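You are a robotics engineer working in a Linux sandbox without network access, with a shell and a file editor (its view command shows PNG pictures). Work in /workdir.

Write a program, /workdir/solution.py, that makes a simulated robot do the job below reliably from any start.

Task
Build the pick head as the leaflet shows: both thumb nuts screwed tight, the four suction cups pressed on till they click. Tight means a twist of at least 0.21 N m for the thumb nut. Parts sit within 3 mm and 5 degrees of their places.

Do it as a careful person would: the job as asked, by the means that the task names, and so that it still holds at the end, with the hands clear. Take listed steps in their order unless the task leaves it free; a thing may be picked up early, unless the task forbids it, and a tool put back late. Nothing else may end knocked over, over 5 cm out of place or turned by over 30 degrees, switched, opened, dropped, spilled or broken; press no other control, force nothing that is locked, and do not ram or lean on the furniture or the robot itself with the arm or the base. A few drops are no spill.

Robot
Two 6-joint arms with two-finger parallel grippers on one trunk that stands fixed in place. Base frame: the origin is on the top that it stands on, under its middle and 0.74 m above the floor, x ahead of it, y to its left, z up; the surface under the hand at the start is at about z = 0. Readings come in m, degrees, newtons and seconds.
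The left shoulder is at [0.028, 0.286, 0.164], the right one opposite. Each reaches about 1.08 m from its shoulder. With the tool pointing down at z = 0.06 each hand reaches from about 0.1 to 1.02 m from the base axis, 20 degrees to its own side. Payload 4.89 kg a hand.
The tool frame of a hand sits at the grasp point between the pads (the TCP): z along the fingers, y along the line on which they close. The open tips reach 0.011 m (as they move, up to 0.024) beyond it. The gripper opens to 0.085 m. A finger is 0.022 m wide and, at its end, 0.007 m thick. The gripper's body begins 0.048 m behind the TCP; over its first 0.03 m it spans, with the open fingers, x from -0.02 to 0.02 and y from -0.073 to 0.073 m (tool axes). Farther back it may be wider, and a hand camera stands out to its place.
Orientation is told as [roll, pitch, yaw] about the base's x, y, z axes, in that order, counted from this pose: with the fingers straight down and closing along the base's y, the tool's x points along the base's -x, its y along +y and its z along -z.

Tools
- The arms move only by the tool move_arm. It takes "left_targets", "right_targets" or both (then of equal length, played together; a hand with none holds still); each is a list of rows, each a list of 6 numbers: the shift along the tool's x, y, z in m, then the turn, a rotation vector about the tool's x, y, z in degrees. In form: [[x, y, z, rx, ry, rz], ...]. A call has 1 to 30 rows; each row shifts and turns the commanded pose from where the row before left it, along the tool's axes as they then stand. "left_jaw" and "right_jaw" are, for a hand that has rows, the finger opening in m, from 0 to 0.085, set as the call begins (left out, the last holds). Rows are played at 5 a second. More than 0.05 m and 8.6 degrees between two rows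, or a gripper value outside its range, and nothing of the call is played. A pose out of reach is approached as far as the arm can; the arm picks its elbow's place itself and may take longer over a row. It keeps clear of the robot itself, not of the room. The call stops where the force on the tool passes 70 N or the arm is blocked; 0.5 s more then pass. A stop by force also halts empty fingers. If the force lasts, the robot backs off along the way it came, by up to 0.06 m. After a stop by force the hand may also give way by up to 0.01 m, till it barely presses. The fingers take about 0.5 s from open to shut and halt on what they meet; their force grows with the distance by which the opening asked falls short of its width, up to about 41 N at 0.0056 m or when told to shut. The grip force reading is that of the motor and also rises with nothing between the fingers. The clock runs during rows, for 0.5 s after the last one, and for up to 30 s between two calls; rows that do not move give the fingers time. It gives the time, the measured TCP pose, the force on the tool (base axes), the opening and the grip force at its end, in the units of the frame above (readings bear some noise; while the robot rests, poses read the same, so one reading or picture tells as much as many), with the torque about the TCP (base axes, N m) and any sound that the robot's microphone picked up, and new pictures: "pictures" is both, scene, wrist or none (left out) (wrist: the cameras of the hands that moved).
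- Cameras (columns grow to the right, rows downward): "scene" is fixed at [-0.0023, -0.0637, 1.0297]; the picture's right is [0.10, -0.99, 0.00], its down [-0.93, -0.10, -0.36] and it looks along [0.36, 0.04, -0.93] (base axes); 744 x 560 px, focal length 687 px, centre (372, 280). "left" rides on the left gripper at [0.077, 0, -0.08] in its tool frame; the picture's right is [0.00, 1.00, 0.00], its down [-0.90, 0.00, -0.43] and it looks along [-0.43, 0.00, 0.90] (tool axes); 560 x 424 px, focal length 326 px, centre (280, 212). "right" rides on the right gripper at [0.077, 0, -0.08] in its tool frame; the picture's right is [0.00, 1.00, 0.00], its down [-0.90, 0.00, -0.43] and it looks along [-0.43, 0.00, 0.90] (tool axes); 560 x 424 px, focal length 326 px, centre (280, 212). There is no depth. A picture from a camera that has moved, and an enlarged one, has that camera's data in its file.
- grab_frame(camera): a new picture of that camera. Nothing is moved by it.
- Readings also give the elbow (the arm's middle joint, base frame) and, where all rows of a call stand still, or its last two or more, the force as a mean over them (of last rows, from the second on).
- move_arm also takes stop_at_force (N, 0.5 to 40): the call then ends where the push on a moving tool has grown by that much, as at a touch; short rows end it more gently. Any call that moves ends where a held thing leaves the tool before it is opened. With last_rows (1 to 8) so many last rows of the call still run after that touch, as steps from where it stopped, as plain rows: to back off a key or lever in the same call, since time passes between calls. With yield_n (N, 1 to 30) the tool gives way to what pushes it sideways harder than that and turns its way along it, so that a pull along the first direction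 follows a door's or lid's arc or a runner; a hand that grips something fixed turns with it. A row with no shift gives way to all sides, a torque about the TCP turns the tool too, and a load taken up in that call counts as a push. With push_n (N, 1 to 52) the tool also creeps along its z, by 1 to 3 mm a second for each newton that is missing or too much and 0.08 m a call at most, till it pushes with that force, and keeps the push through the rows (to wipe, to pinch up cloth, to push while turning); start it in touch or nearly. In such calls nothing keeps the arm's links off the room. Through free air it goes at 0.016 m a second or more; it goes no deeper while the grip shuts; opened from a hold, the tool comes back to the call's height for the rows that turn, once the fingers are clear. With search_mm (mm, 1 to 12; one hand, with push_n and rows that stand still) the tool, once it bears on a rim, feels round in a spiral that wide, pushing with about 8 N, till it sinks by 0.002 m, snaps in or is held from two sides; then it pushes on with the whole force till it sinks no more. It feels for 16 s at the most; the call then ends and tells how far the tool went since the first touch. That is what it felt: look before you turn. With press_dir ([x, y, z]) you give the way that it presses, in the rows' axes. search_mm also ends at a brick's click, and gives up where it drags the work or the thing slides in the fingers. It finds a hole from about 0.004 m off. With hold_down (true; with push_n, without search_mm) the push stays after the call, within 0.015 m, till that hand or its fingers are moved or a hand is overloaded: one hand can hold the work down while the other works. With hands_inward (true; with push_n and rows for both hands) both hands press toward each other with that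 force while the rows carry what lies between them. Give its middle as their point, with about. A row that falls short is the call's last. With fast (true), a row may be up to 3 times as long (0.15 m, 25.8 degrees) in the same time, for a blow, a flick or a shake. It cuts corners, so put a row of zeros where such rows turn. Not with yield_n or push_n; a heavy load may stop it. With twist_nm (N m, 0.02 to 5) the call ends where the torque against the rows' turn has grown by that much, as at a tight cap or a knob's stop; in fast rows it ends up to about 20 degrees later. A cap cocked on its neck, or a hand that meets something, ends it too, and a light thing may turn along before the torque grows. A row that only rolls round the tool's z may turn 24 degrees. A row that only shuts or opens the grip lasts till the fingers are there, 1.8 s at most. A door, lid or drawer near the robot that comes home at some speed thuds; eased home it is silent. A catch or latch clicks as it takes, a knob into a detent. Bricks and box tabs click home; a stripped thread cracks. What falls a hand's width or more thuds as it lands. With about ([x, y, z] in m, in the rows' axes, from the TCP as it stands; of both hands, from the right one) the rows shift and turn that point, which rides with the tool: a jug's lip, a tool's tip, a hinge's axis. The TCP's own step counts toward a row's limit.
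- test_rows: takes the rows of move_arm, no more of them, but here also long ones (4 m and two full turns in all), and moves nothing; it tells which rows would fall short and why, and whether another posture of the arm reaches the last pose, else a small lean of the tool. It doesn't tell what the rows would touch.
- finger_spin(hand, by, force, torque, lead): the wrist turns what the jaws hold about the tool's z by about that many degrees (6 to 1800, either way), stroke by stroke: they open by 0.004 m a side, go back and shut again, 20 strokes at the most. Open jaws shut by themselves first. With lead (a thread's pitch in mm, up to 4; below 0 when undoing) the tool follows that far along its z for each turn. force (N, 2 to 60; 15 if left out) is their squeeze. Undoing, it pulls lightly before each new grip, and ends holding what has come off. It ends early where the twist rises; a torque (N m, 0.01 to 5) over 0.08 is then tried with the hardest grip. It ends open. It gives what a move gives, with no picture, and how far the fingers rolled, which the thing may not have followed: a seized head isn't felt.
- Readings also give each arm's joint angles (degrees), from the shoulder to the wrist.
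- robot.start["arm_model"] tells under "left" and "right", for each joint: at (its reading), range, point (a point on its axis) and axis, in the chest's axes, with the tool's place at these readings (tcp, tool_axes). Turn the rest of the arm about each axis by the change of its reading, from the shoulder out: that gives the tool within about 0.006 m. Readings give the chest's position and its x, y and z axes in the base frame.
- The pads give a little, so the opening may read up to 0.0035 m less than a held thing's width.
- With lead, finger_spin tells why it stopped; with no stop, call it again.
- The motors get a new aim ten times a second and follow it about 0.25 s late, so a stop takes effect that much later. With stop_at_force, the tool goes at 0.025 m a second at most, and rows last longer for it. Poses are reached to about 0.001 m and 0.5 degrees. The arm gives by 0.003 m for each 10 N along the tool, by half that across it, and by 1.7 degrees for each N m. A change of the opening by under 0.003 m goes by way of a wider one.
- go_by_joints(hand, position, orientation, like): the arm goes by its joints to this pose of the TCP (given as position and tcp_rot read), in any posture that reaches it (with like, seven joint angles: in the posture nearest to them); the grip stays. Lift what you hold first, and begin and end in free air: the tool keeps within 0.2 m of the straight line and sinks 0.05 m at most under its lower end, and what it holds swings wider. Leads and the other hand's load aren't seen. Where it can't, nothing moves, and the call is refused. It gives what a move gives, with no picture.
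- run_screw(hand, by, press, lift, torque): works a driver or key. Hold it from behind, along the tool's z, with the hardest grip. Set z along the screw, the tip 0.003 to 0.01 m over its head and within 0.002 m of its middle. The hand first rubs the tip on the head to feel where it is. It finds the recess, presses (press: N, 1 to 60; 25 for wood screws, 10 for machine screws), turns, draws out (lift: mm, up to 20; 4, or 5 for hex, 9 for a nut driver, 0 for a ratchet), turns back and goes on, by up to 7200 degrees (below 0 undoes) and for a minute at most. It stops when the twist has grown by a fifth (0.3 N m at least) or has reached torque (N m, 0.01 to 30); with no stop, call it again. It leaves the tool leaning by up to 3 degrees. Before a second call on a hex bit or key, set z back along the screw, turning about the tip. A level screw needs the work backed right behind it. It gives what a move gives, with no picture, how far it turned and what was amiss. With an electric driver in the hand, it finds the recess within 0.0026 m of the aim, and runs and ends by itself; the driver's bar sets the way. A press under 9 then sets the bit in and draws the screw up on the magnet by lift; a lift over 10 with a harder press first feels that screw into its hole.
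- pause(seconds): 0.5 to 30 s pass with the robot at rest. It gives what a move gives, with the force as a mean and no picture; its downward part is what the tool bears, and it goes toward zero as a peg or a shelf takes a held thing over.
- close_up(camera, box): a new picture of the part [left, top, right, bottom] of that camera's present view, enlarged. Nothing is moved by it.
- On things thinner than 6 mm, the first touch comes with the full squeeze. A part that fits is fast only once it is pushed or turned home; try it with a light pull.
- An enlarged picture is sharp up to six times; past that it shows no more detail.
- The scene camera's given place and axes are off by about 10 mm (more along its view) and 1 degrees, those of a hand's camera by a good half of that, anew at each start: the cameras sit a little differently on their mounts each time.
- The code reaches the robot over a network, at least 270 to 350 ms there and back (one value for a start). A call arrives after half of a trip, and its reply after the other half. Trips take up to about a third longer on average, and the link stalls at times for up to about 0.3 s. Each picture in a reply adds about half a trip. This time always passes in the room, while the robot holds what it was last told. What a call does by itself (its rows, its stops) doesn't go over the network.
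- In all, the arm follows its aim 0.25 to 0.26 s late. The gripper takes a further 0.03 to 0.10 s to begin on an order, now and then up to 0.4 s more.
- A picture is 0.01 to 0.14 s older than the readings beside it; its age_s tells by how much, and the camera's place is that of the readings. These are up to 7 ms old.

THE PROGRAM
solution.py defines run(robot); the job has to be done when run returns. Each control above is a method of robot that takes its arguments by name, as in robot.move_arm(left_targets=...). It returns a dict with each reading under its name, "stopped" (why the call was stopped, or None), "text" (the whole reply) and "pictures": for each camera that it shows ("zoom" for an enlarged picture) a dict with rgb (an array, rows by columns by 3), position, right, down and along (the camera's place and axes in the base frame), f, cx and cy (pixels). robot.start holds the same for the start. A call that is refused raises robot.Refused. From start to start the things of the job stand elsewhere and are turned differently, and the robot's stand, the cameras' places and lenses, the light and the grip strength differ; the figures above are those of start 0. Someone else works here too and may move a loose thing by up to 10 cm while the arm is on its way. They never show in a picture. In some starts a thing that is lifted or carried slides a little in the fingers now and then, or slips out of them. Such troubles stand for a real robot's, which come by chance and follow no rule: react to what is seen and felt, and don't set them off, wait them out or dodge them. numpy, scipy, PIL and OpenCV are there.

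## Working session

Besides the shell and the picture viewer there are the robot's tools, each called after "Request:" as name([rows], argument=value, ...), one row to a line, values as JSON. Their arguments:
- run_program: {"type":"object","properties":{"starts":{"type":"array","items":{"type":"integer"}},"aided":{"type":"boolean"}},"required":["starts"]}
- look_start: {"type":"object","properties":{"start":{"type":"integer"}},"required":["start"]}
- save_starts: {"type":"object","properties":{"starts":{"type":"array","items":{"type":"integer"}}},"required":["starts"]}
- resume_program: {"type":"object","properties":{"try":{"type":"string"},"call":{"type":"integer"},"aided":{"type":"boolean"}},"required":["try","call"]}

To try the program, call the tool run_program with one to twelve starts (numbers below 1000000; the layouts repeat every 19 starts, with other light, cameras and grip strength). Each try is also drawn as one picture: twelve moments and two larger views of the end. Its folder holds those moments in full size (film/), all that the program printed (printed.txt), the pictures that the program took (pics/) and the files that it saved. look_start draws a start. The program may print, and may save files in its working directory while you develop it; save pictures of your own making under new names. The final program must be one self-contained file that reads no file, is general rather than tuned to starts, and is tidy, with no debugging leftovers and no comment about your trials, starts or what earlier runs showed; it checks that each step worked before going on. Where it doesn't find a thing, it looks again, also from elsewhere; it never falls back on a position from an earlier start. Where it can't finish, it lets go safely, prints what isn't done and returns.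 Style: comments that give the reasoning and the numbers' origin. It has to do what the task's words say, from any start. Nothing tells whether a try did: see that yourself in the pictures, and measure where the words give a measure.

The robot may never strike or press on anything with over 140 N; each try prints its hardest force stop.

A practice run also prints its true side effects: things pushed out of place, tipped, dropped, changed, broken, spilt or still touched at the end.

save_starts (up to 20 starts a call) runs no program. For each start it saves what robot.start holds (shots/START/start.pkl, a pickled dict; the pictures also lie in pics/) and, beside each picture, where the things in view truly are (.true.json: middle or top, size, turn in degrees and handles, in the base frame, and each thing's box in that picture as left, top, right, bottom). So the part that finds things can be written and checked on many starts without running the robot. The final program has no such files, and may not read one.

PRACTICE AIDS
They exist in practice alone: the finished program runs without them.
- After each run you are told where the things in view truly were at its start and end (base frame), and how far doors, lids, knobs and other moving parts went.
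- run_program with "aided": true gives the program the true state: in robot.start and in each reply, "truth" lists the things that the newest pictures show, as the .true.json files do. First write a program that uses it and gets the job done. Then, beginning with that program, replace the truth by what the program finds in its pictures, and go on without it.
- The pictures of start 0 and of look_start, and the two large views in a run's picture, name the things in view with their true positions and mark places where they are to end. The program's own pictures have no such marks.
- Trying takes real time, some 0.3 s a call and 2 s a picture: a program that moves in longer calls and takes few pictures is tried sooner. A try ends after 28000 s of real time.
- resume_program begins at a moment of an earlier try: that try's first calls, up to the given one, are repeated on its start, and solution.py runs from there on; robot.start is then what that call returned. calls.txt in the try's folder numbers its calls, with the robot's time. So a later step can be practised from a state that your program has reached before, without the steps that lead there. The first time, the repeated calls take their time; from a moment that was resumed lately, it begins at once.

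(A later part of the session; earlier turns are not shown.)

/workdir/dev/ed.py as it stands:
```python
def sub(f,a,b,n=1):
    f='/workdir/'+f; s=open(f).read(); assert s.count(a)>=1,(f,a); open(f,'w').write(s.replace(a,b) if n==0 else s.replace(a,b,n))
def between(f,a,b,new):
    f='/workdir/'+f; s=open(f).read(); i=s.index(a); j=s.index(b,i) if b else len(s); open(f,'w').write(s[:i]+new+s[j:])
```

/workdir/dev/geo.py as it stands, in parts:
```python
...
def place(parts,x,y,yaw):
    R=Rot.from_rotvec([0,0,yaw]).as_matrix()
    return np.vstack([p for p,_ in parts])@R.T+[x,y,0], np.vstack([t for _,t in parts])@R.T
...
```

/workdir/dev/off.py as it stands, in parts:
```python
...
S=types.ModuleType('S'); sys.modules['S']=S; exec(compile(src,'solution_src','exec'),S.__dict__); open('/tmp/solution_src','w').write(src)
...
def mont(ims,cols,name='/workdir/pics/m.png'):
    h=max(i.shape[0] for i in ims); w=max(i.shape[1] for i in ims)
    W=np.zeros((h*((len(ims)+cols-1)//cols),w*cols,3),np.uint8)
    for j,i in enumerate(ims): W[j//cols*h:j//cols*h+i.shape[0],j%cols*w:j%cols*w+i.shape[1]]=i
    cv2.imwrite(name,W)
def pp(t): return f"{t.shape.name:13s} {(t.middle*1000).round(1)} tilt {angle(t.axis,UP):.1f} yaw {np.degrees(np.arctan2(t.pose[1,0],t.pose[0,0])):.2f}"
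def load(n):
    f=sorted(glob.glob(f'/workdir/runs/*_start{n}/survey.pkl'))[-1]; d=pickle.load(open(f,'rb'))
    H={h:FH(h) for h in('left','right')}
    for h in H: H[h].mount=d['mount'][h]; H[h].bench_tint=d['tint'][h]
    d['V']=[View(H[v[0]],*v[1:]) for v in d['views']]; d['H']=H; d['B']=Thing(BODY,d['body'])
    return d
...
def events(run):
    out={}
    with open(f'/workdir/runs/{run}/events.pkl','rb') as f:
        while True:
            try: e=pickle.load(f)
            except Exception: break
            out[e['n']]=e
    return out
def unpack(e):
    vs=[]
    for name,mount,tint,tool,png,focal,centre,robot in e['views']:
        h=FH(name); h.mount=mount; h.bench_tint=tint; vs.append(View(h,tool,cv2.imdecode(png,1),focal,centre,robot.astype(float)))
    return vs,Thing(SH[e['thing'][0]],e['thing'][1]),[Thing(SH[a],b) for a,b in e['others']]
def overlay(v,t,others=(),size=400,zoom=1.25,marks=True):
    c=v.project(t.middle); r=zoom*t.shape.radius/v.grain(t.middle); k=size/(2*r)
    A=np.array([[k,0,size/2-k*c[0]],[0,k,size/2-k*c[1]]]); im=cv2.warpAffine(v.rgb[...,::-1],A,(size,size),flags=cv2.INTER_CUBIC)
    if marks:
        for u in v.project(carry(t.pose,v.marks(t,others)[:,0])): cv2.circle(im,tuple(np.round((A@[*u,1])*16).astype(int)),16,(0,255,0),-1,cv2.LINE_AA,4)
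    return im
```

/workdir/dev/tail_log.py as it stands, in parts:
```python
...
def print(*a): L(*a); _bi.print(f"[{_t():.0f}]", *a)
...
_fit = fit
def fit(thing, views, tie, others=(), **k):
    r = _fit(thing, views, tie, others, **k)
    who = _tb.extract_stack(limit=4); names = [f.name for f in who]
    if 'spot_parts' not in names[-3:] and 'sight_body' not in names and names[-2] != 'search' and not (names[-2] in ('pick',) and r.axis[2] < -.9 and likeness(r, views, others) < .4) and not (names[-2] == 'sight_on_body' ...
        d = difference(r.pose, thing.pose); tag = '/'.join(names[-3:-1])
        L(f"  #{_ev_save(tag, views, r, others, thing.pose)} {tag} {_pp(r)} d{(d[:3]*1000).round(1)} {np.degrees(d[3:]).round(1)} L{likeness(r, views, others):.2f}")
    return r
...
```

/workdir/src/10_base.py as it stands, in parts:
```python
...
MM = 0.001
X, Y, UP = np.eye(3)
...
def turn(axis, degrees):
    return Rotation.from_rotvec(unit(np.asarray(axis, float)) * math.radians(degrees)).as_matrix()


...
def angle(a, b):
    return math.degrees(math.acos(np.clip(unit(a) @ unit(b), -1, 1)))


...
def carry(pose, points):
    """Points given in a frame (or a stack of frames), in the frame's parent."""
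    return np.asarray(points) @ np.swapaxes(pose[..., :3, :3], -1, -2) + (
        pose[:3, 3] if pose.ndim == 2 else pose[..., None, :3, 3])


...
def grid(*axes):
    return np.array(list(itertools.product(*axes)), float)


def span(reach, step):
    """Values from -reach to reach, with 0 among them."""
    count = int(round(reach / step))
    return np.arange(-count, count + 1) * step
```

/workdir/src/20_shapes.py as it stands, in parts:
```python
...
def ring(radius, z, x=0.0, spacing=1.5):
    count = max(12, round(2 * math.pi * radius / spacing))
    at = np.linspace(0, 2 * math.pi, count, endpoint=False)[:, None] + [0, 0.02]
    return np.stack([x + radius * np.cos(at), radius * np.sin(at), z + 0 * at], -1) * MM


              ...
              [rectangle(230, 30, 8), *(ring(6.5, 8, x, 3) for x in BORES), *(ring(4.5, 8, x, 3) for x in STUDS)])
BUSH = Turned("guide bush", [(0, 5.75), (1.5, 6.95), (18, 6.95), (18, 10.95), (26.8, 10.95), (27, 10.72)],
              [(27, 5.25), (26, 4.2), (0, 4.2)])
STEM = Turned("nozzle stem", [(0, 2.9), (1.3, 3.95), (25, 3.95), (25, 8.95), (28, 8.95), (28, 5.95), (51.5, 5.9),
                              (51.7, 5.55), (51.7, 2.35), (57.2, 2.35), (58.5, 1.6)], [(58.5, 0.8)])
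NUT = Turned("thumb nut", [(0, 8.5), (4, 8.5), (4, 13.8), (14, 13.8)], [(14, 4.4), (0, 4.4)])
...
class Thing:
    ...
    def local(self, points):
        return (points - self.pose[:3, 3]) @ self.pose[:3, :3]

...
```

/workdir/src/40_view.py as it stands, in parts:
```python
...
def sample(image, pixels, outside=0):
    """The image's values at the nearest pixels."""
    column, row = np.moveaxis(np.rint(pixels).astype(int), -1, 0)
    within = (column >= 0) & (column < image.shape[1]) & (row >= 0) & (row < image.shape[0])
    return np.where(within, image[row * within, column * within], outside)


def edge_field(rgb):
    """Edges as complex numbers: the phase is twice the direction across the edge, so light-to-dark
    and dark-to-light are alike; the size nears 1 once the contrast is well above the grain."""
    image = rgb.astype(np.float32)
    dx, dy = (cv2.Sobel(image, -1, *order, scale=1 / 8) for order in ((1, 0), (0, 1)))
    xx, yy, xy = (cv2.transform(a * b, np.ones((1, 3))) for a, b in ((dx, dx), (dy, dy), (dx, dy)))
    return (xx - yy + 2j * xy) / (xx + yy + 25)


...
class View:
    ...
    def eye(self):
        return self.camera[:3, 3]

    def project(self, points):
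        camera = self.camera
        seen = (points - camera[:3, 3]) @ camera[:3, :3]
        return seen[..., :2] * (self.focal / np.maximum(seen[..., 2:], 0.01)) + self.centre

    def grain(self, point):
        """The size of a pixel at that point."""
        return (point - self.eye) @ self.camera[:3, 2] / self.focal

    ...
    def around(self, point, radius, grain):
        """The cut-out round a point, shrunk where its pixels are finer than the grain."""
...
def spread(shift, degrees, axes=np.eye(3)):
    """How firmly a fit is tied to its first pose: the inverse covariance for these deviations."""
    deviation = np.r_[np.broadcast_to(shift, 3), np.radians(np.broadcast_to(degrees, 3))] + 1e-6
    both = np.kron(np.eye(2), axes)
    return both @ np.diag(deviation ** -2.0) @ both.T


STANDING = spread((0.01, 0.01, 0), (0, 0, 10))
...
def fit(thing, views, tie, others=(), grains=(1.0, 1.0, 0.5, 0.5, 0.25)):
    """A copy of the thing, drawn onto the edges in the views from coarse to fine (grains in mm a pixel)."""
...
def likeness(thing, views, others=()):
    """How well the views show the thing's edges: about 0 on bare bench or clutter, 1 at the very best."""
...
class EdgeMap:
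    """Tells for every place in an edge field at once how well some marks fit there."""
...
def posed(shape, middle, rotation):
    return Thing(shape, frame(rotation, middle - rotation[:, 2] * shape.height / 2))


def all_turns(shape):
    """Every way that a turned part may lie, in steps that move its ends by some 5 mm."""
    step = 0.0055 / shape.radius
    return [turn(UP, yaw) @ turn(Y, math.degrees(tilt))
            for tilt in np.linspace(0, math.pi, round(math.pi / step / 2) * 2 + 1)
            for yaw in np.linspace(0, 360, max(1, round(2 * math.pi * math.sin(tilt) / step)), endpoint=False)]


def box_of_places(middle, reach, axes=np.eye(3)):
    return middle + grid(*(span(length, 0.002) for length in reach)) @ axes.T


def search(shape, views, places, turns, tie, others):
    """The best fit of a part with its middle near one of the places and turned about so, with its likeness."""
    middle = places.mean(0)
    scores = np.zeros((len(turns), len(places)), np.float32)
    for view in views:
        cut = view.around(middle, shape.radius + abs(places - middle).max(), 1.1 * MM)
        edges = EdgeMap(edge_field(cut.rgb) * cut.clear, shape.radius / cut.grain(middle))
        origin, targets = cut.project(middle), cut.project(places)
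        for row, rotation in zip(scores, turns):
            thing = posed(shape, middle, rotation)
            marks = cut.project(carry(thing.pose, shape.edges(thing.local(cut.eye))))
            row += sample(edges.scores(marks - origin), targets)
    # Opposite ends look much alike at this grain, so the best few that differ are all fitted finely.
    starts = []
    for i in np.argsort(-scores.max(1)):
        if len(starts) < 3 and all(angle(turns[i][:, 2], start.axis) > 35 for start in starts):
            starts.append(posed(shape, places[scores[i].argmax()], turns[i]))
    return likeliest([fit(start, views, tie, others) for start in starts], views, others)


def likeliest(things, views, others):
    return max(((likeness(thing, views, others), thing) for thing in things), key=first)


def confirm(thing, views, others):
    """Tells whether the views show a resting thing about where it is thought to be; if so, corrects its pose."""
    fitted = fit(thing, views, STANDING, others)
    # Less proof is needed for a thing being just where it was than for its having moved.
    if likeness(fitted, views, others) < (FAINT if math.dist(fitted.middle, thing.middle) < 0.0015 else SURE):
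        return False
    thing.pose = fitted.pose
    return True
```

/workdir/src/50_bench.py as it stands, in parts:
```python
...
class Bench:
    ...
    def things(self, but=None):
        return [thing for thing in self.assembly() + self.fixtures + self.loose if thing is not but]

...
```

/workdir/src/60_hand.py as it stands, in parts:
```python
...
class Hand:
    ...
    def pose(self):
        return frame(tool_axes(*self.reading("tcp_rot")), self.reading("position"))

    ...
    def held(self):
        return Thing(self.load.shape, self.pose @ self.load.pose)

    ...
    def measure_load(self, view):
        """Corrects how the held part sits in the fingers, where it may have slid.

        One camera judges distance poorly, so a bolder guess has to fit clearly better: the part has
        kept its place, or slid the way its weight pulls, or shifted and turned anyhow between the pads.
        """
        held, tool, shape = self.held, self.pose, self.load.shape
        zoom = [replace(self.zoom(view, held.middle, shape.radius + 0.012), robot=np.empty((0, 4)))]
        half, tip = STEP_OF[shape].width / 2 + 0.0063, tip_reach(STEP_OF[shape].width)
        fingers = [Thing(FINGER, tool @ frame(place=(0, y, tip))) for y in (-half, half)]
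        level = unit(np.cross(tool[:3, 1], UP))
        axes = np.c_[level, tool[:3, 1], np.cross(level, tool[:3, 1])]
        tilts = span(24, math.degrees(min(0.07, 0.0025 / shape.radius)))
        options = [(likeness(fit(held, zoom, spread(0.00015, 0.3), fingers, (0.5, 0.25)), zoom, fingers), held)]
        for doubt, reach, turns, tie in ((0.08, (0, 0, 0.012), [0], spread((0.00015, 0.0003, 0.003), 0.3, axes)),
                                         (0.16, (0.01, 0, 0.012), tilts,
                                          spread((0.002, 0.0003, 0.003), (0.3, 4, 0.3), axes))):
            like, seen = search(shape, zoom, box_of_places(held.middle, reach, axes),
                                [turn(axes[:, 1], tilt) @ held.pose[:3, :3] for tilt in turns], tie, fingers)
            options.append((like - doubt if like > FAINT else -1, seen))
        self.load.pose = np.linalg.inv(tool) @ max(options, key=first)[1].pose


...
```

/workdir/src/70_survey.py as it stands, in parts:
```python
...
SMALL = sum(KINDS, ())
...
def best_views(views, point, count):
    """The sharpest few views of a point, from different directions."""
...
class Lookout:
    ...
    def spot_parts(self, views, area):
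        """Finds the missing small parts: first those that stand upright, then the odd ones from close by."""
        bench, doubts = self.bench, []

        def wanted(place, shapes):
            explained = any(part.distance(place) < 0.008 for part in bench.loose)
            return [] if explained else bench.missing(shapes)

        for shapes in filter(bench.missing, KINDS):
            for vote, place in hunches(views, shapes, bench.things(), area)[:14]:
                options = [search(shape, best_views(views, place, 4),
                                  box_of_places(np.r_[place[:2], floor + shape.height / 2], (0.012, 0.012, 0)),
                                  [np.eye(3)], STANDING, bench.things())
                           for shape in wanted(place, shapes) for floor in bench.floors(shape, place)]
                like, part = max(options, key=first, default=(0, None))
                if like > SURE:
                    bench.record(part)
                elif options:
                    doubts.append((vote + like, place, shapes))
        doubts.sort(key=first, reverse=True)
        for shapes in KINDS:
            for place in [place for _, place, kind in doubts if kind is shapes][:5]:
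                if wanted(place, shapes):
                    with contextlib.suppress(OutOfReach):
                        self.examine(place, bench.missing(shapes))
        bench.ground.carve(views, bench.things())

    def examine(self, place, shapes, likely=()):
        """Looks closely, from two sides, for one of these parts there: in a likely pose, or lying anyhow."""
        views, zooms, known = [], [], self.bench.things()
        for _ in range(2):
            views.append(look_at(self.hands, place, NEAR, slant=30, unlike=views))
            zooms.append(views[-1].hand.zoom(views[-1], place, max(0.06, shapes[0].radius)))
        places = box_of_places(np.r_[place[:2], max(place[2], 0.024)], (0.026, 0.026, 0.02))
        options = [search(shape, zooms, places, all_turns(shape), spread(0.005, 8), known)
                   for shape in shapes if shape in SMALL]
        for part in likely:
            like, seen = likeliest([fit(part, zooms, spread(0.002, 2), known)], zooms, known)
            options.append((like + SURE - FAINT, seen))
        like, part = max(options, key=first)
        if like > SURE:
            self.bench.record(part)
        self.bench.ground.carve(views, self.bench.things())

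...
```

Request:
run_program(starts=[1,10])

```text
start 1: the program ran to its end; ended at 219 s after 89 calls; force stops 0; side effects: head bush1 is still touched; picture: runs/012_start1/film.png
truly, at the start (base frame, m): guide bush middle [0.444, 0.158, 0.014], turned -66.0 degrees; nozzle stem middle [0.153, 0.097, 0.029], turned -98.0 degrees; guide bush middle [0.194, 0.041, 0.014], turned 53.0 degrees; nozzle stem middle [0.206, 0.167, 0.029], turned -49.0 degrees; guide bush middle [0.432, 0.247, 0.014], turned -104.0 degrees; guide bush middle [0.415, 0.344, 0.014], turned 32.0 degrees; nozzle stem middle [0.373, 0.113, 0.029], turned -22.0 degrees; keeper plate middle [0.426, -0.023, 0.018], turned -86.0 degrees; suction cup middle [0.357, 0.031, 0.009], turned -35.0 degrees; suction cup middle [0.483, -0.231, 0.009], turned -79.0 degrees; suction cup middle [0.343, -0.149, 0.009], turned -14.0 degrees; suction cup middle [0.126, -0.205, 0.019], turned 134.0 degrees; thumb nut middle [0.191, -0.296, 0.017], turned 14.0 degrees; thumb nut middle [0.524, -0.222, 0.007], turned -97.0 degrees; leaflet middle [0.583, 0.045, 0.133], turned -92.0 degrees; red plug-in card middle [0.39, 0.478, 0.028], turned 0.0 degrees
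truly, at the end (base frame, m): guide bush middle [0.444, 0.158, 0.014], turned -66.0 degrees; nozzle stem middle [0.153, 0.097, 0.029], turned -98.0 degrees; guide bush middle [0.28, 0.022, 0.105], turned 60.0 degrees; nozzle stem middle [0.206, 0.167, 0.029], turned -49.0 degrees; nozzle stem middle [0.195, 0.376, 0.029], turned -82.0 degrees; nozzle stem middle [0.373, 0.113, 0.029], turned -22.0 degrees; keeper plate middle [0.426, -0.023, 0.018], turned -86.0 degrees; suction cup middle [0.357, 0.031, 0.009], turned -35.0 degrees; suction cup middle [0.483, -0.231, 0.009], turned -79.0 degrees; suction cup middle [0.343, -0.149, 0.009], turned -14.0 degrees; suction cup middle [0.126, -0.205, 0.019], turned 134.0 degrees; thumb nut middle [0.191, -0.296, 0.017], turned 14.0 degrees; thumb nut middle [0.524, -0.222, 0.007], turned -97.0 degrees; pick head body middle [0.28, 0.005, 0.035], turned -90.0 degrees; plate rest middle [0.426, -0.023, 0.007], turned -86.0 degrees; nozzle rack middle [0.295, 0.25, 0.016], turned -90.0 degrees
[218] e 1578, in advance
    if self.hand.load.shape is not step.shape or self.tries > 3 or not self.insert(step):
                                                                       ~~~~~~~~~~~^^^^^^
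  File "solution.py", line 1805, in g
    L(name, *filter(None, map(s, a))); return f(self, *a, **k)
                                              ~^^^^^^^^^^^^^^^
  File "solution.py", line 1656, in insert
    stance = self.approach(functools.partial(self.seats, step), on_body=True)
  File "solution.py", line 1644, in approach
    hand.measure_load(view)
    ~~~~~~~~~~~~~~~~~^^^^^^
  File "solution.py", line 1083, in measure_load
    options = [(likeness(fit(held, zoom, spread(0.00015, 0.3), fingers, (0.5, 0.25)), zoom, fingers), held)]
                         ~~~^^^^^^^^^^^^^^^^^^^^^^^^^^^^^^^^^^^^^^^^^^^^^^^^^^^^^^^^
TypeError: fit() takes from 3 to 4 positional arguments but 5 were given

[218] fitted 0 real 311 cpu 42 calls 89

start 10: the program ran to its end; ended at 215 s after 87 calls; force stops 0; side effects: head bush1 is still touched; picture: runs/012_start10/film.png
truly, at the start (base frame, m): guide bush middle [0.369, 0.214, 0.014], turned -52.0 degrees; nozzle stem middle [0.48, 0.193, 0.029], turned -176.0 degrees; guide bush middle [0.399, 0.149, 0.014], turned 83.0 degrees; nozzle stem middle [0.142, 0.216, 0.029], turned 144.0 degrees; guide bush middle [0.219, 0.193, 0.014], turned 27.0 degrees; nozzle stem middle [0.352, 0.121, 0.008], turned 104.0 degrees; guide bush middle [0.453, 0.242, 0.014], turned -12.0 degrees; nozzle stem middle [0.203, -0.015, 0.029], turned -121.0 degrees; keeper plate middle [0.4, 0.005, 0.018], turned -90.0 degrees; suction cup middle [0.442, 0.0, 0.009], turned -115.0 degrees; suction cup middle [0.351, 0.063, 0.009], turned 176.0 degrees; suction cup middle [0.107, -0.14, 0.009], turned -9.0 degrees; thumb nut middle [0.396, -0.178, 0.007], turned 136.0 degrees; thumb nut middle [0.098, -0.083, 0.007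], turned 66.0 degrees; leaflet middle [0.59, -0.059, 0.133], turned -96.0 degrees; plate rest middle [0.4, 0.005, 0.007], turned -90.0 degrees
truly, at the end (base frame, m): nozzle stem middle [0.48, 0.193, 0.029], turned -176.0 degrees; guide bush middle [0.278, 0.06, 0.105], turned 60.0 degrees; nozzle stem middle [0.142, 0.216, 0.029], turned 144.0 degrees; guide bush middle [0.219, 0.193, 0.014], turned 27.0 degrees; nozzle stem middle [0.352, 0.121, 0.008], turned 104.0 degrees; guide bush middle [0.453, 0.242, 0.014], turned -12.0 degrees; nozzle stem middle [0.203, -0.015, 0.029], turned -121.0 degrees; keeper plate middle [0.4, 0.005, 0.018], turned -90.0 degrees; suction cup middle [0.442, 0.0, 0.009], turned -115.0 degrees; suction cup middle [0.351, 0.063, 0.009], turned 176.0 degrees; suction cup middle [0.107, -0.14, 0.009], turned -9.0 degrees; suction cup middle [0.319, -0.395, 0.009], turned 81.0 degrees; thumb nut middle [0.396, -0.178, 0.007], turned 136.0 degrees; thumb nut middle [0.098, -0.083, 0.007], turned 66.0 degrees; pick head body middle [0.28, 0.005, 0.035], turned -90.0 degrees; plate rest middle [0.4, 0.005, 0.007], turned -90.0 degrees
[214] e 1578, in advance
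    if self.hand.load.shape is not step.shape or self.tries > 3 or not self.insert(step):
                                                                       ~~~~~~~~~~~^^^^^^
  File "solution.py", line 1805, in g
    L(name, *filter(None, map(s, a))); return f(self, *a, **k)
                                              ~^^^^^^^^^^^^^^^
  File "solution.py", line 1656, in insert
    stance = self.approach(functools.partial(self.seats, step), on_body=True)
  File "solution.py", line 1644, in approach
    hand.measure_load(view)
    ~~~~~~~~~~~~~~~~~^^^^^^
  File "solution.py", line 1083, in measure_load
    options = [(likeness(fit(held, zoom, spread(0.00015, 0.3), fingers, (0.5, 0.25)), zoom, fingers), held)]
                         ~~~^^^^^^^^^^^^^^^^^^^^^^^^^^^^^^^^^^^^^^^^^^^^^^^^^^^^^^^^
TypeError: fit() takes from 3 to 4 positional arguments but 5 were given

[214] fitted 0 real 302 cpu 43 calls 87
```

```bash
cd /workdir; sed -i 's/^def fit(thing, views, tie, others=(), \*\*k):/def fit(thing, views, tie, others=(), *g, **k):/; s/r = _fit(thing, views, tie, others, \*\*k)/r = _fit(thing, views, tie, others, *g, **k)/' dev/tail_log.py; cut -c1-170 runs/012_start1/log.txt | head -50;  cut -c1-170 runs/012_start10/log.txt | head -40
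```

```text
[  11.0 c4] survey
[ 131.7 c49]   #1 survey/confirm rack [295.  249.6  16. ] t0.0 d[ 0.  -0.3  0. ] [ 0.  -0.   0.1] L0.99
[ 131.7 c49]   #2 survey/confirm board [ 191.2 -264.9    8. ] t0.0 d[-1.3  0.2 -0. ] [ 0.  -0.  -1.2] L0.84
[ 131.7 c49]   #3 survey/spot_plate plate [425.4 -23.4  18. ] t0.0 d[ 0.4 -0.8  0. ] [0.  0.  1.1] L0.95
[ 131.7 c49]   #4 survey/spot_plate plate [425.3 -23.3  18.3] t0.3 d[ 0.3 -0.8  0.3] [-0.   0.3  1.1] L0.95
[ 131.7 c49] spot_parts
[ 131.7 c49]   spot nut [ 523.4 -221.6    7. ] t0.0 L0.79
[ 131.7 c49]   spot bush [ 193.3 -294.5   13.5] t0.0 L0.51
[ 131.7 c49]   spot bush [ 196.7 -297.    23.5] t0.0 L0.43
[ 131.7 c49]   spot nut [ 187.8 -294.7    7. ] t0.0 L0.63
[ 131.7 c49]   spot nut [ 190.5 -296.1   13. ] t0.0 L0.89
[ 131.7 c49]   spot nut [ 191.1 -295.9   17. ] t0.0 L0.93
[ 131.7 c49]   spot bush [194.1  41.2  13.5] t0.0 L0.90
[ 131.7 c49]   spot bush [431.9 246.7  13.5] t0.0 L0.85
[ 131.7 c49]   spot bush [443.5 157.6  13.5] t0.0 L0.89
[ 131.7 c49]   spot bush [414.6 343.6  13.5] t0.0 L0.86
[ 131.7 c49]   spot cup [ 482.6 -231.2    8.9] t0.0 L0.67
[ 131.7 c49]   spot cup [ 343.1 -148.9    8.9] t0.0 L0.72
[ 131.7 c49]   spot cup [357.1  30.8   8.9] t0.0 L0.67
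[ 131.7 c49]   spot cup [ 125.1 -205.2    8.9] t0.0 L0.57
[ 131.7 c49]   spot cup [ 125.6 -205.2   18.9] t0.0 L0.68
[ 131.7 c49]   spot stem [206.5 166.7  29.3] t0.0 L0.47
[ 131.7 c49]   spot stem [153.   96.8  29.3] t0.0 L0.48
[ 131.7 c49]   spot stem [373.4 112.1  29.3] t0.0 L0.56
[ 131.7 c49]   spot stem [195.7 376.1  29.3] t0.0 L0.58
[ 131.7 c49] examine [153.  99.  52.]
[ 158.5 c55]   #5 search stem [152.3  97.4  30.4] t7.3 dtool[ 2.8 -1.3 21.5] L0.33
[ 158.5 c55] examine [207. 165.  52.]
[ 169.1 c61]   #6 search stem [217.9 143.4  65.3] t159.0 dtool[ 23.    1.4 -15.2] L0.19
[ 169.1 c61] examine [279. -12.  40.]
[ 179.3 c67]   #7 search stem [279.1 -15.3  35.9] t24.7 dtool[ 0.3 -3.3  4.1] L0.28
[ 179.3 c67] examine [279.  24.  40.]
[ 189.6 c73]   #8 search stem [279.6  20.8  34.6] t23.3 dtool[ 3.6 -0.6  5.1] L0.29
[ 189.6 c73] examine [279.  57.  40.]
[ 198.7 c79]   #9 search stem [278.6  57.8  37.9] t30.8 dtool[0.5 0.9 2. ] L0.30
[ 198.7 c79] pick bush [194.1  41.2  13.5] t0.0 left [194.  41.  37.] lean0 jaw34 f0
[ 205.6 c82]   #10 pick/confirm bush [193.8  41.1  13.5] t0.0 d[-0.3 -0.1 -0. ] [ -0.    0.  -22.6] L0.91
[ 208.7 c84]     move_arm l {'stop_at_force': 6} at [193.4  40.5  37.8] [0.0, -0.2, 82.6] op34.3 F[0.3, 0.8, 0.4] T-0.01
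[ 213.0 c85]     move_arm l {'left_jaw': 0.0} at [193.3  40.6  37.9] [0.0, -0.2, 82.6] op21.6 F[-0.2, 0.1, 1.8] T-0.02
[ 215.5 c86] insert
[ 217.5 c89] e 1578, in advance
    if self.hand.load.shape is not step.shape or self.tries > 3 or not self.insert(step):
                                                                       ~~~~~~~~~~~^^^^^^
  File "solution.py", line 1805, in g
    L(name, *filter(None, map(s, a))); return f(self, *a, **k)
                                              ~^^^^^^^^^^^^^^^
  File "solution.py", line 1656, in insert
    stance = self.approach(functools.partial(self.seats, step), on_body=True)
  File "solution.py", line 1644, in approach
    hand.measure_load(view)
[  10.2 c4] survey
[ 124.6 c47]   #1 survey/confirm rack [275.7 247.5  16. ] t0.0 d[ 0.7 -0.1 -0. ] [0.  0.  0.5] L0.99
[ 124.6 c47]   #2 survey/confirm board [ 295.2 -239.9    8. ] t0.0 d[ 0.2 -0.  -0. ] [-0.  -0.   0.1] L0.88
[ 124.6 c47]   #3 survey/spot_plate plate [400.2   5.3  18. ] t0.0 d[ 0.2  0.2 -0. ] [0.  0.  0.1] L0.94
[ 124.6 c47]   #4 survey/spot_plate plate [400.3   5.3  17.4] t0.1 d[ 0.3  0.2 -0.6] [0.1 0.  0.1] L0.94
[ 124.6 c47] spot_parts
[ 124.6 c47]   spot bush [ 394.7 -181.4   13.5] t0.0 L0.41
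[ 124.6 c47]   spot nut [ 395.8 -178.5    7. ] t0.0 L0.87
[ 124.6 c47]   spot bush [452.9 242.1  13.5] t0.0 L0.86
[ 124.6 c47]   spot nut [455.7 238.6   7. ] t0.0 L0.41
[ 124.6 c47]   spot nut [ 98.5 -83.4   7. ] t0.0 L0.91
[ 124.6 c47]   spot bush [368.9 214.3  13.5] t0.0 L0.89
[ 124.6 c47]   spot bush [398.8 149.2  13.5] t0.0 L0.88
[ 124.6 c47]   spot bush [219.4 193.1  13.5] t0.0 L0.91
[ 124.6 c47]   spot bush [219.  192.9  27.5] t0.0 L0.50
[ 124.6 c47]   spot cup [4.425e+02 4.000e-01 8.900e+00] t0.0 L0.77
[ 124.6 c47]   spot cup [ 107.2 -140.1    8.9] t0.0 L0.68
[ 124.6 c47]   spot cup [350.5  62.9   8.9] t0.0 L0.69
[ 124.6 c47]   spot cup [ 318.5 -395.2    8.9] t0.0 L0.74
[ 124.6 c47]   spot stem [141.4 215.5  29.3] t0.0 L0.58
[ 124.6 c47]   spot stem [480.2 193.3  29.2] t0.0 L0.48
[ 124.6 c47] examine [480. 192.  52.]
[ 150.6 c53]   #5 search stem [468.9 199.4  49.5] t19.3 dtool[-0.6 13.3  2.5] L0.15
[ 150.6 c53] examine [204. -15.  52.]
[ 163.0 c59]   #6 search stem [202.7 -14.7  29.7] t6.8 dtool[ 0.9 -1.1 22.3] L0.37
[ 163.0 c59] examine [357. 120.   8.]
[ 173.9 c65]   #7 search stem [380.4 112.3  36.7] t173.9 dtool[ 23.6   1.5 -14.5] L0.21
[ 173.9 c65] examine [279. -12.  40.]
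[ 184.0 c71]   #8 search stem [279.  -13.2  28.7] t154.1 dtool[-0.   1.  11.4] L0.32
[ 184.0 c71] examine [279. -51.  40.]
[ 193.7 c77]   #9 search stem [272.2 -42.5  51. ] t27.6 dtool[  9.8   1.2 -11.8] L0.19
[ 193.7 c77] pick bush [398.8 149.2  13.5] t0.0 left [399. 149.  37.] lean0 jaw34 f0
[ 201.9 c80]   #10 pick/confirm bush [399.2 149.2  13.5] t0.0 d[ 0.4  0.  -0. ] [ -0.    0.  -13.7] L0.90
[ 201.9 c80]   #11 pick/confirm plate [400.3   5.3  18. ] t0.0 d[0.1 0.  0. ] [ 0. -0. -0.] L0.95
[ 204.8 c82]     move_arm l {'stop_at_force': 6} at [399.1 148.4  37.7] [0.1, 0.2, 67.7] op34.3 F[-0.1, 0.0, 0.5] T-0.02
[ 209.0 c83]     move_arm l {'left_jaw': 0.0} at [399.1 148.4  37.8] [0.1, 0.2, 67.7] op22.2 F[-0.6, -0.3, 0.6] T0.0
[ 211.5 c84] insert
[ 213.6 c87] e 1578, in advance
    if self.hand.load.shape is not step.shape or self.tries > 3 or not self.insert(step):
                                                                       ~~~~~~~~~~~^^^^^^
```

```bash
cd /workdir/dev; export OMP_NUM_THREADS=1; python3 - <<'E'
from off import *
ims=[]
for run,n,p,R in (('012_start1',5,(.153,.097,.029),np.eye(3)),('012_start1',6,(.2065,.1667,.029),np.eye(3)),('012_start10',5,(.480,.193,.029),np.eye(3)),('012_start10',7,(.352,.121,.008),None)):
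    vs,t,o=unpack(events(run)[n])
    if R is None:
        l,t=search(STEM,vs,box_of_places(np.array(p),(.002,.002,.002)),[turn(UP,y)@turn(Y,98) for y in range(0,360,5)],spread(.003,5),o)
    else: t=fit(posed(STEM,np.array(p),R),vs,STANDING,o)
    print(pp(t),likeness(t,vs,o))
    for v in vs: ims+= [overlay(v,t,o,330,marks=False),overlay(v,t,o,330)]
mont(ims,4)
E
```

```text
nozzle stem   [152.6  97.5  29. ] tilt 0.0 yaw -2.04 0.6260188500558587
nozzle stem   [206.3 166.8  29. ] tilt 0.0 yaw -5.73 0.5720827228501747
nozzle stem   [480.2 192.8  29. ] tilt 0.0 yaw -7.36 0.4866606113901738
nozzle stem   [351.6 120.9   8.5] tilt 97.6 yaw 175.24 0.5603897701581803
```

View /workdir/pics/m.png

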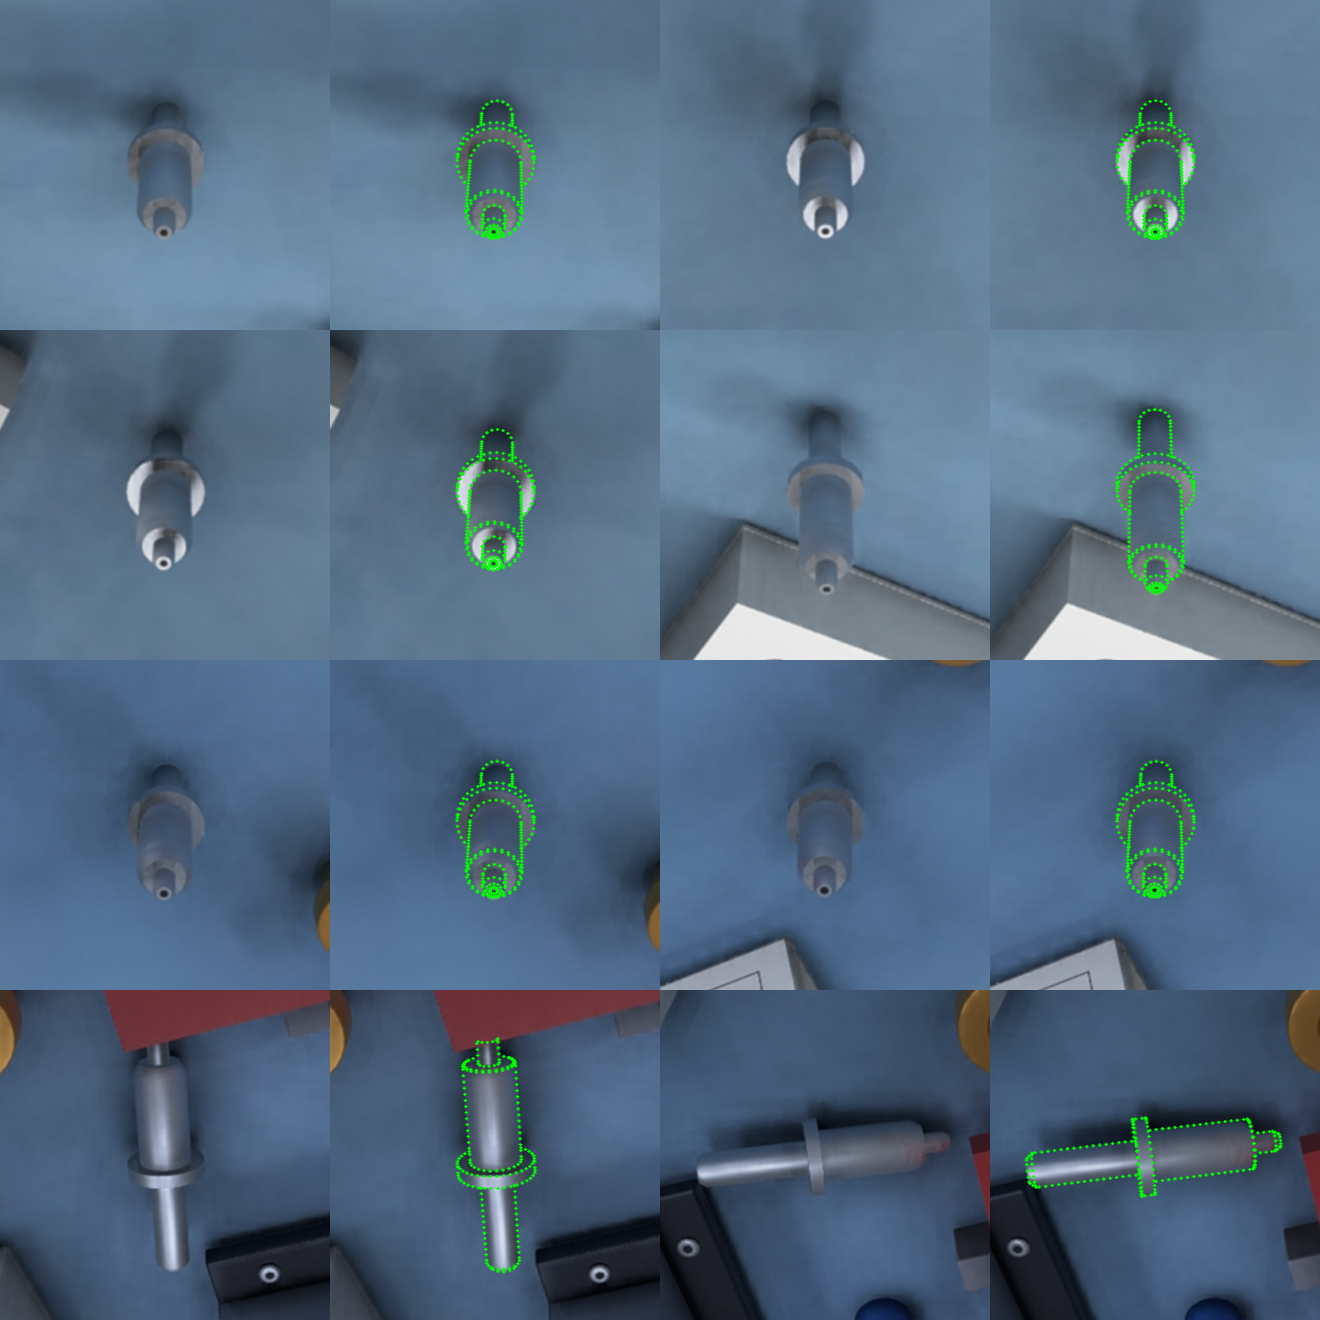

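```bash
cd /workdir/dev; export OMP_NUM_THREADS=1; grep -n "search" ../runs/011_start10/log.txt | awk '{print $4,$5,$6,$7,$8,$9,$10,$11,$12,$13,$14,$15,$16}' | cut -c1-90 | head -30; python3 - <<'E'
from off import *
for run,n in (('012_start1',5),('012_start10',5),('012_start10',7),('012_start1',7)):
    vs,t,o=unpack(events(run)[n])
    for v in vs:
        out=[]
        for g in (.35,.7,1.1):
            c=v.around(t.middle,.04,g*MM); im=c.rgb.astype(np.float32)
            e=sum((cv2.Sobel(im,-1,*k,scale=1/8)**2).sum(2) for k in((1,0),(0,1))); out.append(np.percentile(e,[25,50,75]).round(1))
        print(run,n,round(v.grain(t.middle)*1000,2),*out)
for n in (0,1,10,4):
    d=load(n); v=d['V'][8]; im=v.rgb.astype(np.float32); e=sum((cv2.Sobel(im,-1,*k,scale=1/8)**2).sum(2) for k in((1,0),(0,1))); print(n,np.percentile(e[v.clear],[25,50,75]))
E
```

```text
#4 search stem [351.6 121. 8.5] t97.9 dtool[11.7 10.6 14.7] L0.53  
#6 search bush [281.8 60. 102.5] t0.3 dtool[-1.7 0.1 1.9] L0.79  
#13 search bush [279.3 21.6 101.2] t0.1 dtool[-1.4 0.1 2.3] L0.80  
move_arm r {'push_n': 12, 'search_mm': 3} at [280.4 21.9 60.2] op20.7 F[0.8, 0.5,
#20 search bush [279.6 26.2 102.3] t1.0 dtool[-2. 0.1 2.9] L0.85  
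move_arm r {'push_n': 12, 'search_mm': 3} at [284.8 20.6 82.9] op20.9 F[0.7, 0.8,
#22 search bush [279.8 23.6 105.5] t2.2 dtool[ 0.3 0. -0.9] L0.84 
move_arm r {'push_n': 12, 'search_mm': 3} at [281.6 16.9 81.6] op20.9 F[1.6, 0.3,
#24 search bush [280.7 22.1 106.6] t1.2 dtool[ 0.2 0. -1.6] L0.88 
move_arm r {'push_n': 12, 'search_mm': 3} at [282.3 17.6 81. ] op20.9 F[0.8,
#26 search bush [200.7 40.1 79.4] t1.0 dtool[ 0.1 -0. -0.7] L0.87 
#28 search bush [201.3 39. 12.9] t0.3 dtool[ 2.5 -0. 10.9] L0.87 
#31 search bush [277.5 -49.4 103.5] t0.9 dtool[-1.7 0.1 1.8] L0.85  
move_arm r {'push_n': 12, 'search_mm': 3} at [278.9 -49.4 60.1] op22.0 F[0.4, 1.4,
#37 search bush [280.3 21.1 101.7] t1.2 dtool[-2.3 0. 2.7] L0.79  
move_arm l {'push_n': 12, 'search_mm': 3} at [286.9 26.4 80.9] op21.0 F[0.9, 2.3,
#39 search bush [280.6 23. 103.9] t1.2 dtool[0.3 0.1 0.6] L0.78  
move_arm l {'push_n': 12, 'search_mm': 3} at [285.5 25.6 82. ] op21.0 F[-1.5,
#41 search bush [280. 23.4 105.9] t1.3 dtool[ 0.2 -0. -0.7] L0.79 
move_arm l {'push_n': 12, 'search_mm': 3} at [287.2 28.3 81.5] op21.0 F[-0.5, 0.5,
#43 search bush [198. 40.5 78.7] t1.4 dtool[ 0.4 0. -0.4] L0.78 
#45 search bush [199.6 40.1 13.1] t0.3 dtool[ 2.2 -0.1 10.8] L0.83 
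#48 search bush [279.7 -13.4 103.8] t1.6 dtool[-1.5 -0. 1.7] L0.75  
move_arm l {'push_n': 12, 'search_mm': 3} at [280.3 -13.5 60.3] op22.4 F[-0.5, -0.4,
012_start1 5 0.31 [0.5 0.9 2.2] [0.9 2.1 5.8] [ 1.5  4.  12. ]
012_start1 5 0.31 [0.4 0.8 1.6] [0.7 1.6 4.1] [1.2 3.  8.2]
012_start10 5 0.29 [0.4 0.9 2.6] [0.8 1.9 7.4] [ 1.3  3.6 17.3]
012_start10 5 0.28 [0.5 1.  2.8] [0.9 2.5 8.5] [ 1.7  4.9 21.2]
012_start10 7 0.23 [ 0.8  2.6 14.3] [ 1.7  8.3 58.6] [  3.7  19.5 150.2]
012_start10 7 0.25 [ 0.6  2.3 14. ] [ 1.   8.4 60.9] [  2.4  23.2 178.1]
012_start1 7 0.29 [ 0.6  1.6 10.6] [ 1.   4.1 42.8] [  1.6   8.8 140.2]
012_start1 7 0.29 [0.7 1.7 6.8] [ 1.5  4.2 27.6] [  3.2   8.6 133.8]
0 [0.4688 0.9688 3.8125]
1 [ 0.7188  2.125  12.75  ]
10 [0.4062 0.75   2.3438]
4 [0.4375 0.875  2.8125]
```

```bash
cd /workdir/dev; export OMP_NUM_THREADS=1; python3 - <<'E'
from ed import *
f='src/40_view.py'
between(f,'def all_turns(shape):','def likeliest','''def box_of_places(middle, reach, axes=np.eye(3)):
    return middle + grid(*(span(length, 0.002) for length in reach)) @ axes.T


class Finder:
    """Searches some views for a part whose middle is near one of the given places."""

    def __init__(self, shape, views, places, others):
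        self.shape, self.views, self.places, self.others = shape, views, places, others
        self.middle = places.mean(0)
        self.cuts = [view.around(self.middle, shape.radius + abs(places - self.middle).max(), 1.1 * MM)
                     for view in views]
        self.maps = [EdgeMap(edge_field(cut.rgb) * cut.clear, shape.radius / cut.grain(self.middle))
                     for cut in self.cuts]
        self.targets = [cut.project(places) for cut in self.cuts]

    def placed(self, rotation):
        """The part, turned so, at the place where it scores best; with that score."""
        thing, scores = posed(self.shape, self.middle, rotation), 0
        for cut, edges, targets in zip(self.cuts, self.maps, self.targets):
            marks = cut.project(carry(thing.pose, self.shape.edges(thing.local(cut.eye))))
            scores = scores + sample(edges.scores(marks - cut.project(self.middle)), targets)
        return scores.max(), posed(self.shape, self.places[scores.argmax()], rotation)

    def leaders(self, turns, count):
        """The best few placings whose axes differ."""
        chosen = []
        for _, thing in sorted(map(self.placed, turns), key=first, reverse=True):
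            if len(chosen) < count and all(angle(thing.axis, other.axis) > 15 for other in chosen):
                chosen.append(thing)
        return chosen

    def among(self, turns, tie, count=2):
        """The best fit from these turns, with its likeness."""
        fits = [fit(start, self.views, tie, self.others) for start in self.leaders(turns, count)]
        return likeliest(fits, self.views, self.others)

    def anyhow(self):
        """Tries every way that a turned part may lie, in steps that move its ends by 5.5 mm, then finer."""
        step = math.degrees(0.0055 / self.shape.radius)
        turns = [turn(UP, yaw) @ turn(Y, tilt) for tilt in 90 + span(90, 90 / round(90 / step))
                 for yaw in np.linspace(0, 360, round(360 * math.sin(math.radians(tilt)) / step) or 1, endpoint=False)]
        turns = [thing.pose[:3, :3] for thing in self.leaders(turns, 14)]
        for tilt in (step / 2, step / 4):
            nods = [np.eye(3), *(turn(turn(UP, yaw) @ X, tilt) for yaw in range(0, 360, 60))]
            turns = [self.leaders(rotation @ nods, 1)[0].pose[:3, :3] for rotation in turns]
        return self.among(turns, spread(0.005, 8), 6)


''')
sub('src/60_hand.py','''            like, seen = search(shape, zoom, box_of_places(held.middle, reach, axes),
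                                [turn(axes[:, 1], tilt) @ held.pose[:3, :3] for tilt in turns], tie, fingers)
''','''            finder = Finder(shape, zoom, box_of_places(held.middle, reach, axes), fingers)
            like, seen = finder.among([turn(axes[:, 1], tilt) @ held.pose[:3, :3] for tilt in turns], tie)
''')
f='src/70_survey.py'
sub(f,'''                options = [search(shape, best_views(views, place, 4),
                                  box_of_places(np.r_[place[:2], floor + shape.height / 2], (0.012, 0.012, 0)),
                                  [np.eye(3)], STANDING, bench.things())
''','''                options = [Finder(shape, best_views(views, place, 4),
                                  box_of_places(np.r_[place[:2], floor + shape.height / 2], (0.012, 0.012, 0)),
                                  bench.things()).among([np.eye(3)], STANDING)
''')
sub(f,'''        options = [search(shape, zooms, places, all_turns(shape), spread(0.005, 8), known)
                   for shape in shapes if shape in SMALL]
''','''        options = [Finder(shape, zooms, places, known).anyhow() for shape in shapes if shape in SMALL]
''')
f='src/20_shapes.py'
sub(f,"(18, 10.95), (26.8, 10.95), (27, 10.72)],\n              [(27, 5.25)","(18, 10.95), (26.9, 10.8)],\n              [(27, 5.25)")
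sub(f,"(51.5, 5.9),\n                              (51.7, 5.55), (51.7, 2.35)","(51.6, 5.75),\n                              (51.6, 2.35)")
sub(f,"max(12, round","max(4, round")
sub('src/40_view.py',"(xx + yy + 25)","(xx + yy + FLOOR)")
sub('src/40_view.py',"def edge_field(rgb)","FLOOR = 25\ndef edge_field(rgb)")
E
cat > t19.py <<'E'
from off import *
import S
cases=[('012_start1',5,(.153,.097,.029),0),('012_start1',6,(.2065,.1667,.029),0),('012_start10',5,(.480,.193,.029),0),('012_start10',6,(.203,-.015,.029),0),('012_start10',7,(.352,.121,.008),98),('011_start10',4,(.352,.121,.008),98),('011_start10',28,(.201,.039,.0135),0),
 ('012_start1',7,None,0),('012_start1',9,None,0),('012_start10',8,None,0)]
Ev={r:events(r) for r in {c[0] for c in cases}}
for S.FLOOR in map(float,sys.argv[1:]):
    o=[]; t0=time.time()
    for run,n,p,tilt in cases:
        e=Ev[run][n]; vs,t,oth=unpack(e)
        l,r=Finder(t.shape,vs,box_of_places(e['start'],(.026,.026,.02)),oth).anyhow()
        ok='neg' if p is None else 'ok' if math.dist(r.middle,p)<.002 and abs(angle(r.axis,UP)-tilt)<3 else 'BAD'
        o.append(f'{ok}{l:.2f}')
    print(S.FLOOR,*o,round(time.time()-t0))
E
timeout 500 python3 t19.py 25 10 4
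```

```text
25.0 ok0.48 BAD0.30 BAD0.17 BAD0.41 BAD0.22 ok0.55 ok0.88 neg0.28 neg0.29 neg0.30 42
10.0 ok0.67 BAD0.18 BAD0.22 BAD0.43 BAD0.26 ok0.59 ok0.90 neg0.32 neg0.31 neg0.32 44
4.0 ok0.70 BAD0.21 BAD0.44 BAD0.45 BAD0.28 ok0.61 ok0.92 neg0.32 neg0.32 neg0.34 43
```

```bash
cd /workdir/dev; export OMP_NUM_THREADS=1; python3 - <<'E'
from off import *
import S
S.FLOOR=10
e=events('012_start10')[7]; vs,t,o=unpack(e); p=np.array((.3516,.1209,.0085))
F=Finder(STEM,vs,box_of_places(e['start'],(.026,.026,.02)),o)
l,t=Finder(STEM,vs,box_of_places(p,(.002,.002,.002)),o).among([turn(UP,y)@turn(Y,98) for y in range(0,360,5)],spread(.003,5)); print(l,pp(t))
R=t.pose[:3,:3]
for a in (0,2,4,6,8): s,k=F.placed(turn(UP,a)@R); print(a,s,pp(k))
step=math.degrees(.0055/STEM.radius)
turns=[turn(UP, yaw) @ turn(Y, tilt) for tilt in 90 + span(90, 90 / round(90 / step)) for yaw in np.linspace(0, 360, round(360 * math.sin(math.radians(tilt)) / step) or 1, endpoint=False)]
for k in F.leaders(turns,14): print(round(F.placed(k.pose[:3,:3])[0],2),pp(k))
ims=[]
for c in F.cuts:
    f=edge_field(c.rgb)*c.clear
    ims+=[cv2.resize(c.rgb[...,::-1],None,fx=4,fy=4),cv2.resize(cv2.cvtColor(np.dstack([np.uint8((np.angle(f)/np.pi+1)*90),np.full(f.shape,255,np.uint8),np.uint8(abs(f)*255)]),cv2.COLOR_HSV2BGR),None,fx=4,fy=4)]
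mont(ims,2)
E
```

```text
0.6281327945090244 nozzle stem   [351.6 120.9   8.5] tilt 97.5 yaw 171.14
0 0.4723246 nozzle stem   [353.  122.1  10. ] tilt 97.5 yaw 171.14
2 0.4760401 nozzle stem   [353.  122.1  10. ] tilt 97.5 yaw 173.14
4 0.4674611 nozzle stem   [353.  122.1  10. ] tilt 97.5 yaw 175.14
6 0.44894204 nozzle stem   [353.  122.1  10. ] tilt 97.5 yaw 177.14
8 0.42562115 nozzle stem   [353.  122.1  10. ] tilt 97.5 yaw 179.14
0.64 nozzle stem   [381.  112.1  38. ] tilt 170.0 yaw -0.00
0.57 nozzle stem   [353.  120.1  12. ] tilt 120.0 yaw -12.00
0.56 nozzle stem   [359.  118.1  12. ] tilt 50.0 yaw -13.33
0.56 nozzle stem   [365.  118.1  12. ] tilt 140.0 yaw -16.36
0.55 nozzle stem   [377.  118.1  34. ] tilt 20.0 yaw -30.00
0.55 nozzle stem   [355.   96.1  42. ] tilt 140.0 yaw 49.09
0.52 nozzle stem   [353.  122.1   4. ] tilt 70.0 yaw 0.00
0.52 nozzle stem   [339.  108.1  40. ] tilt 40.0 yaw -49.09
0.5 nozzle stem   [371.  116.1   4. ] tilt 150.0 yaw 95.29
0.49 nozzle stem   [365.  118.1   4. ] tilt 30.0 yaw 105.88
0.48 nozzle stem   [355.   94.1  38. ] tilt 40.0 yaw 49.09
0.48 nozzle stem   [353.  122.1  10. ] tilt 90.0 yaw -10.29
0.47 nozzle stem   [353.  124.1   4. ] tilt 120.0 yaw 12.00
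0.46 nozzle stem   [347.  122.1   4. ] tilt 100.0 yaw -10.59
```

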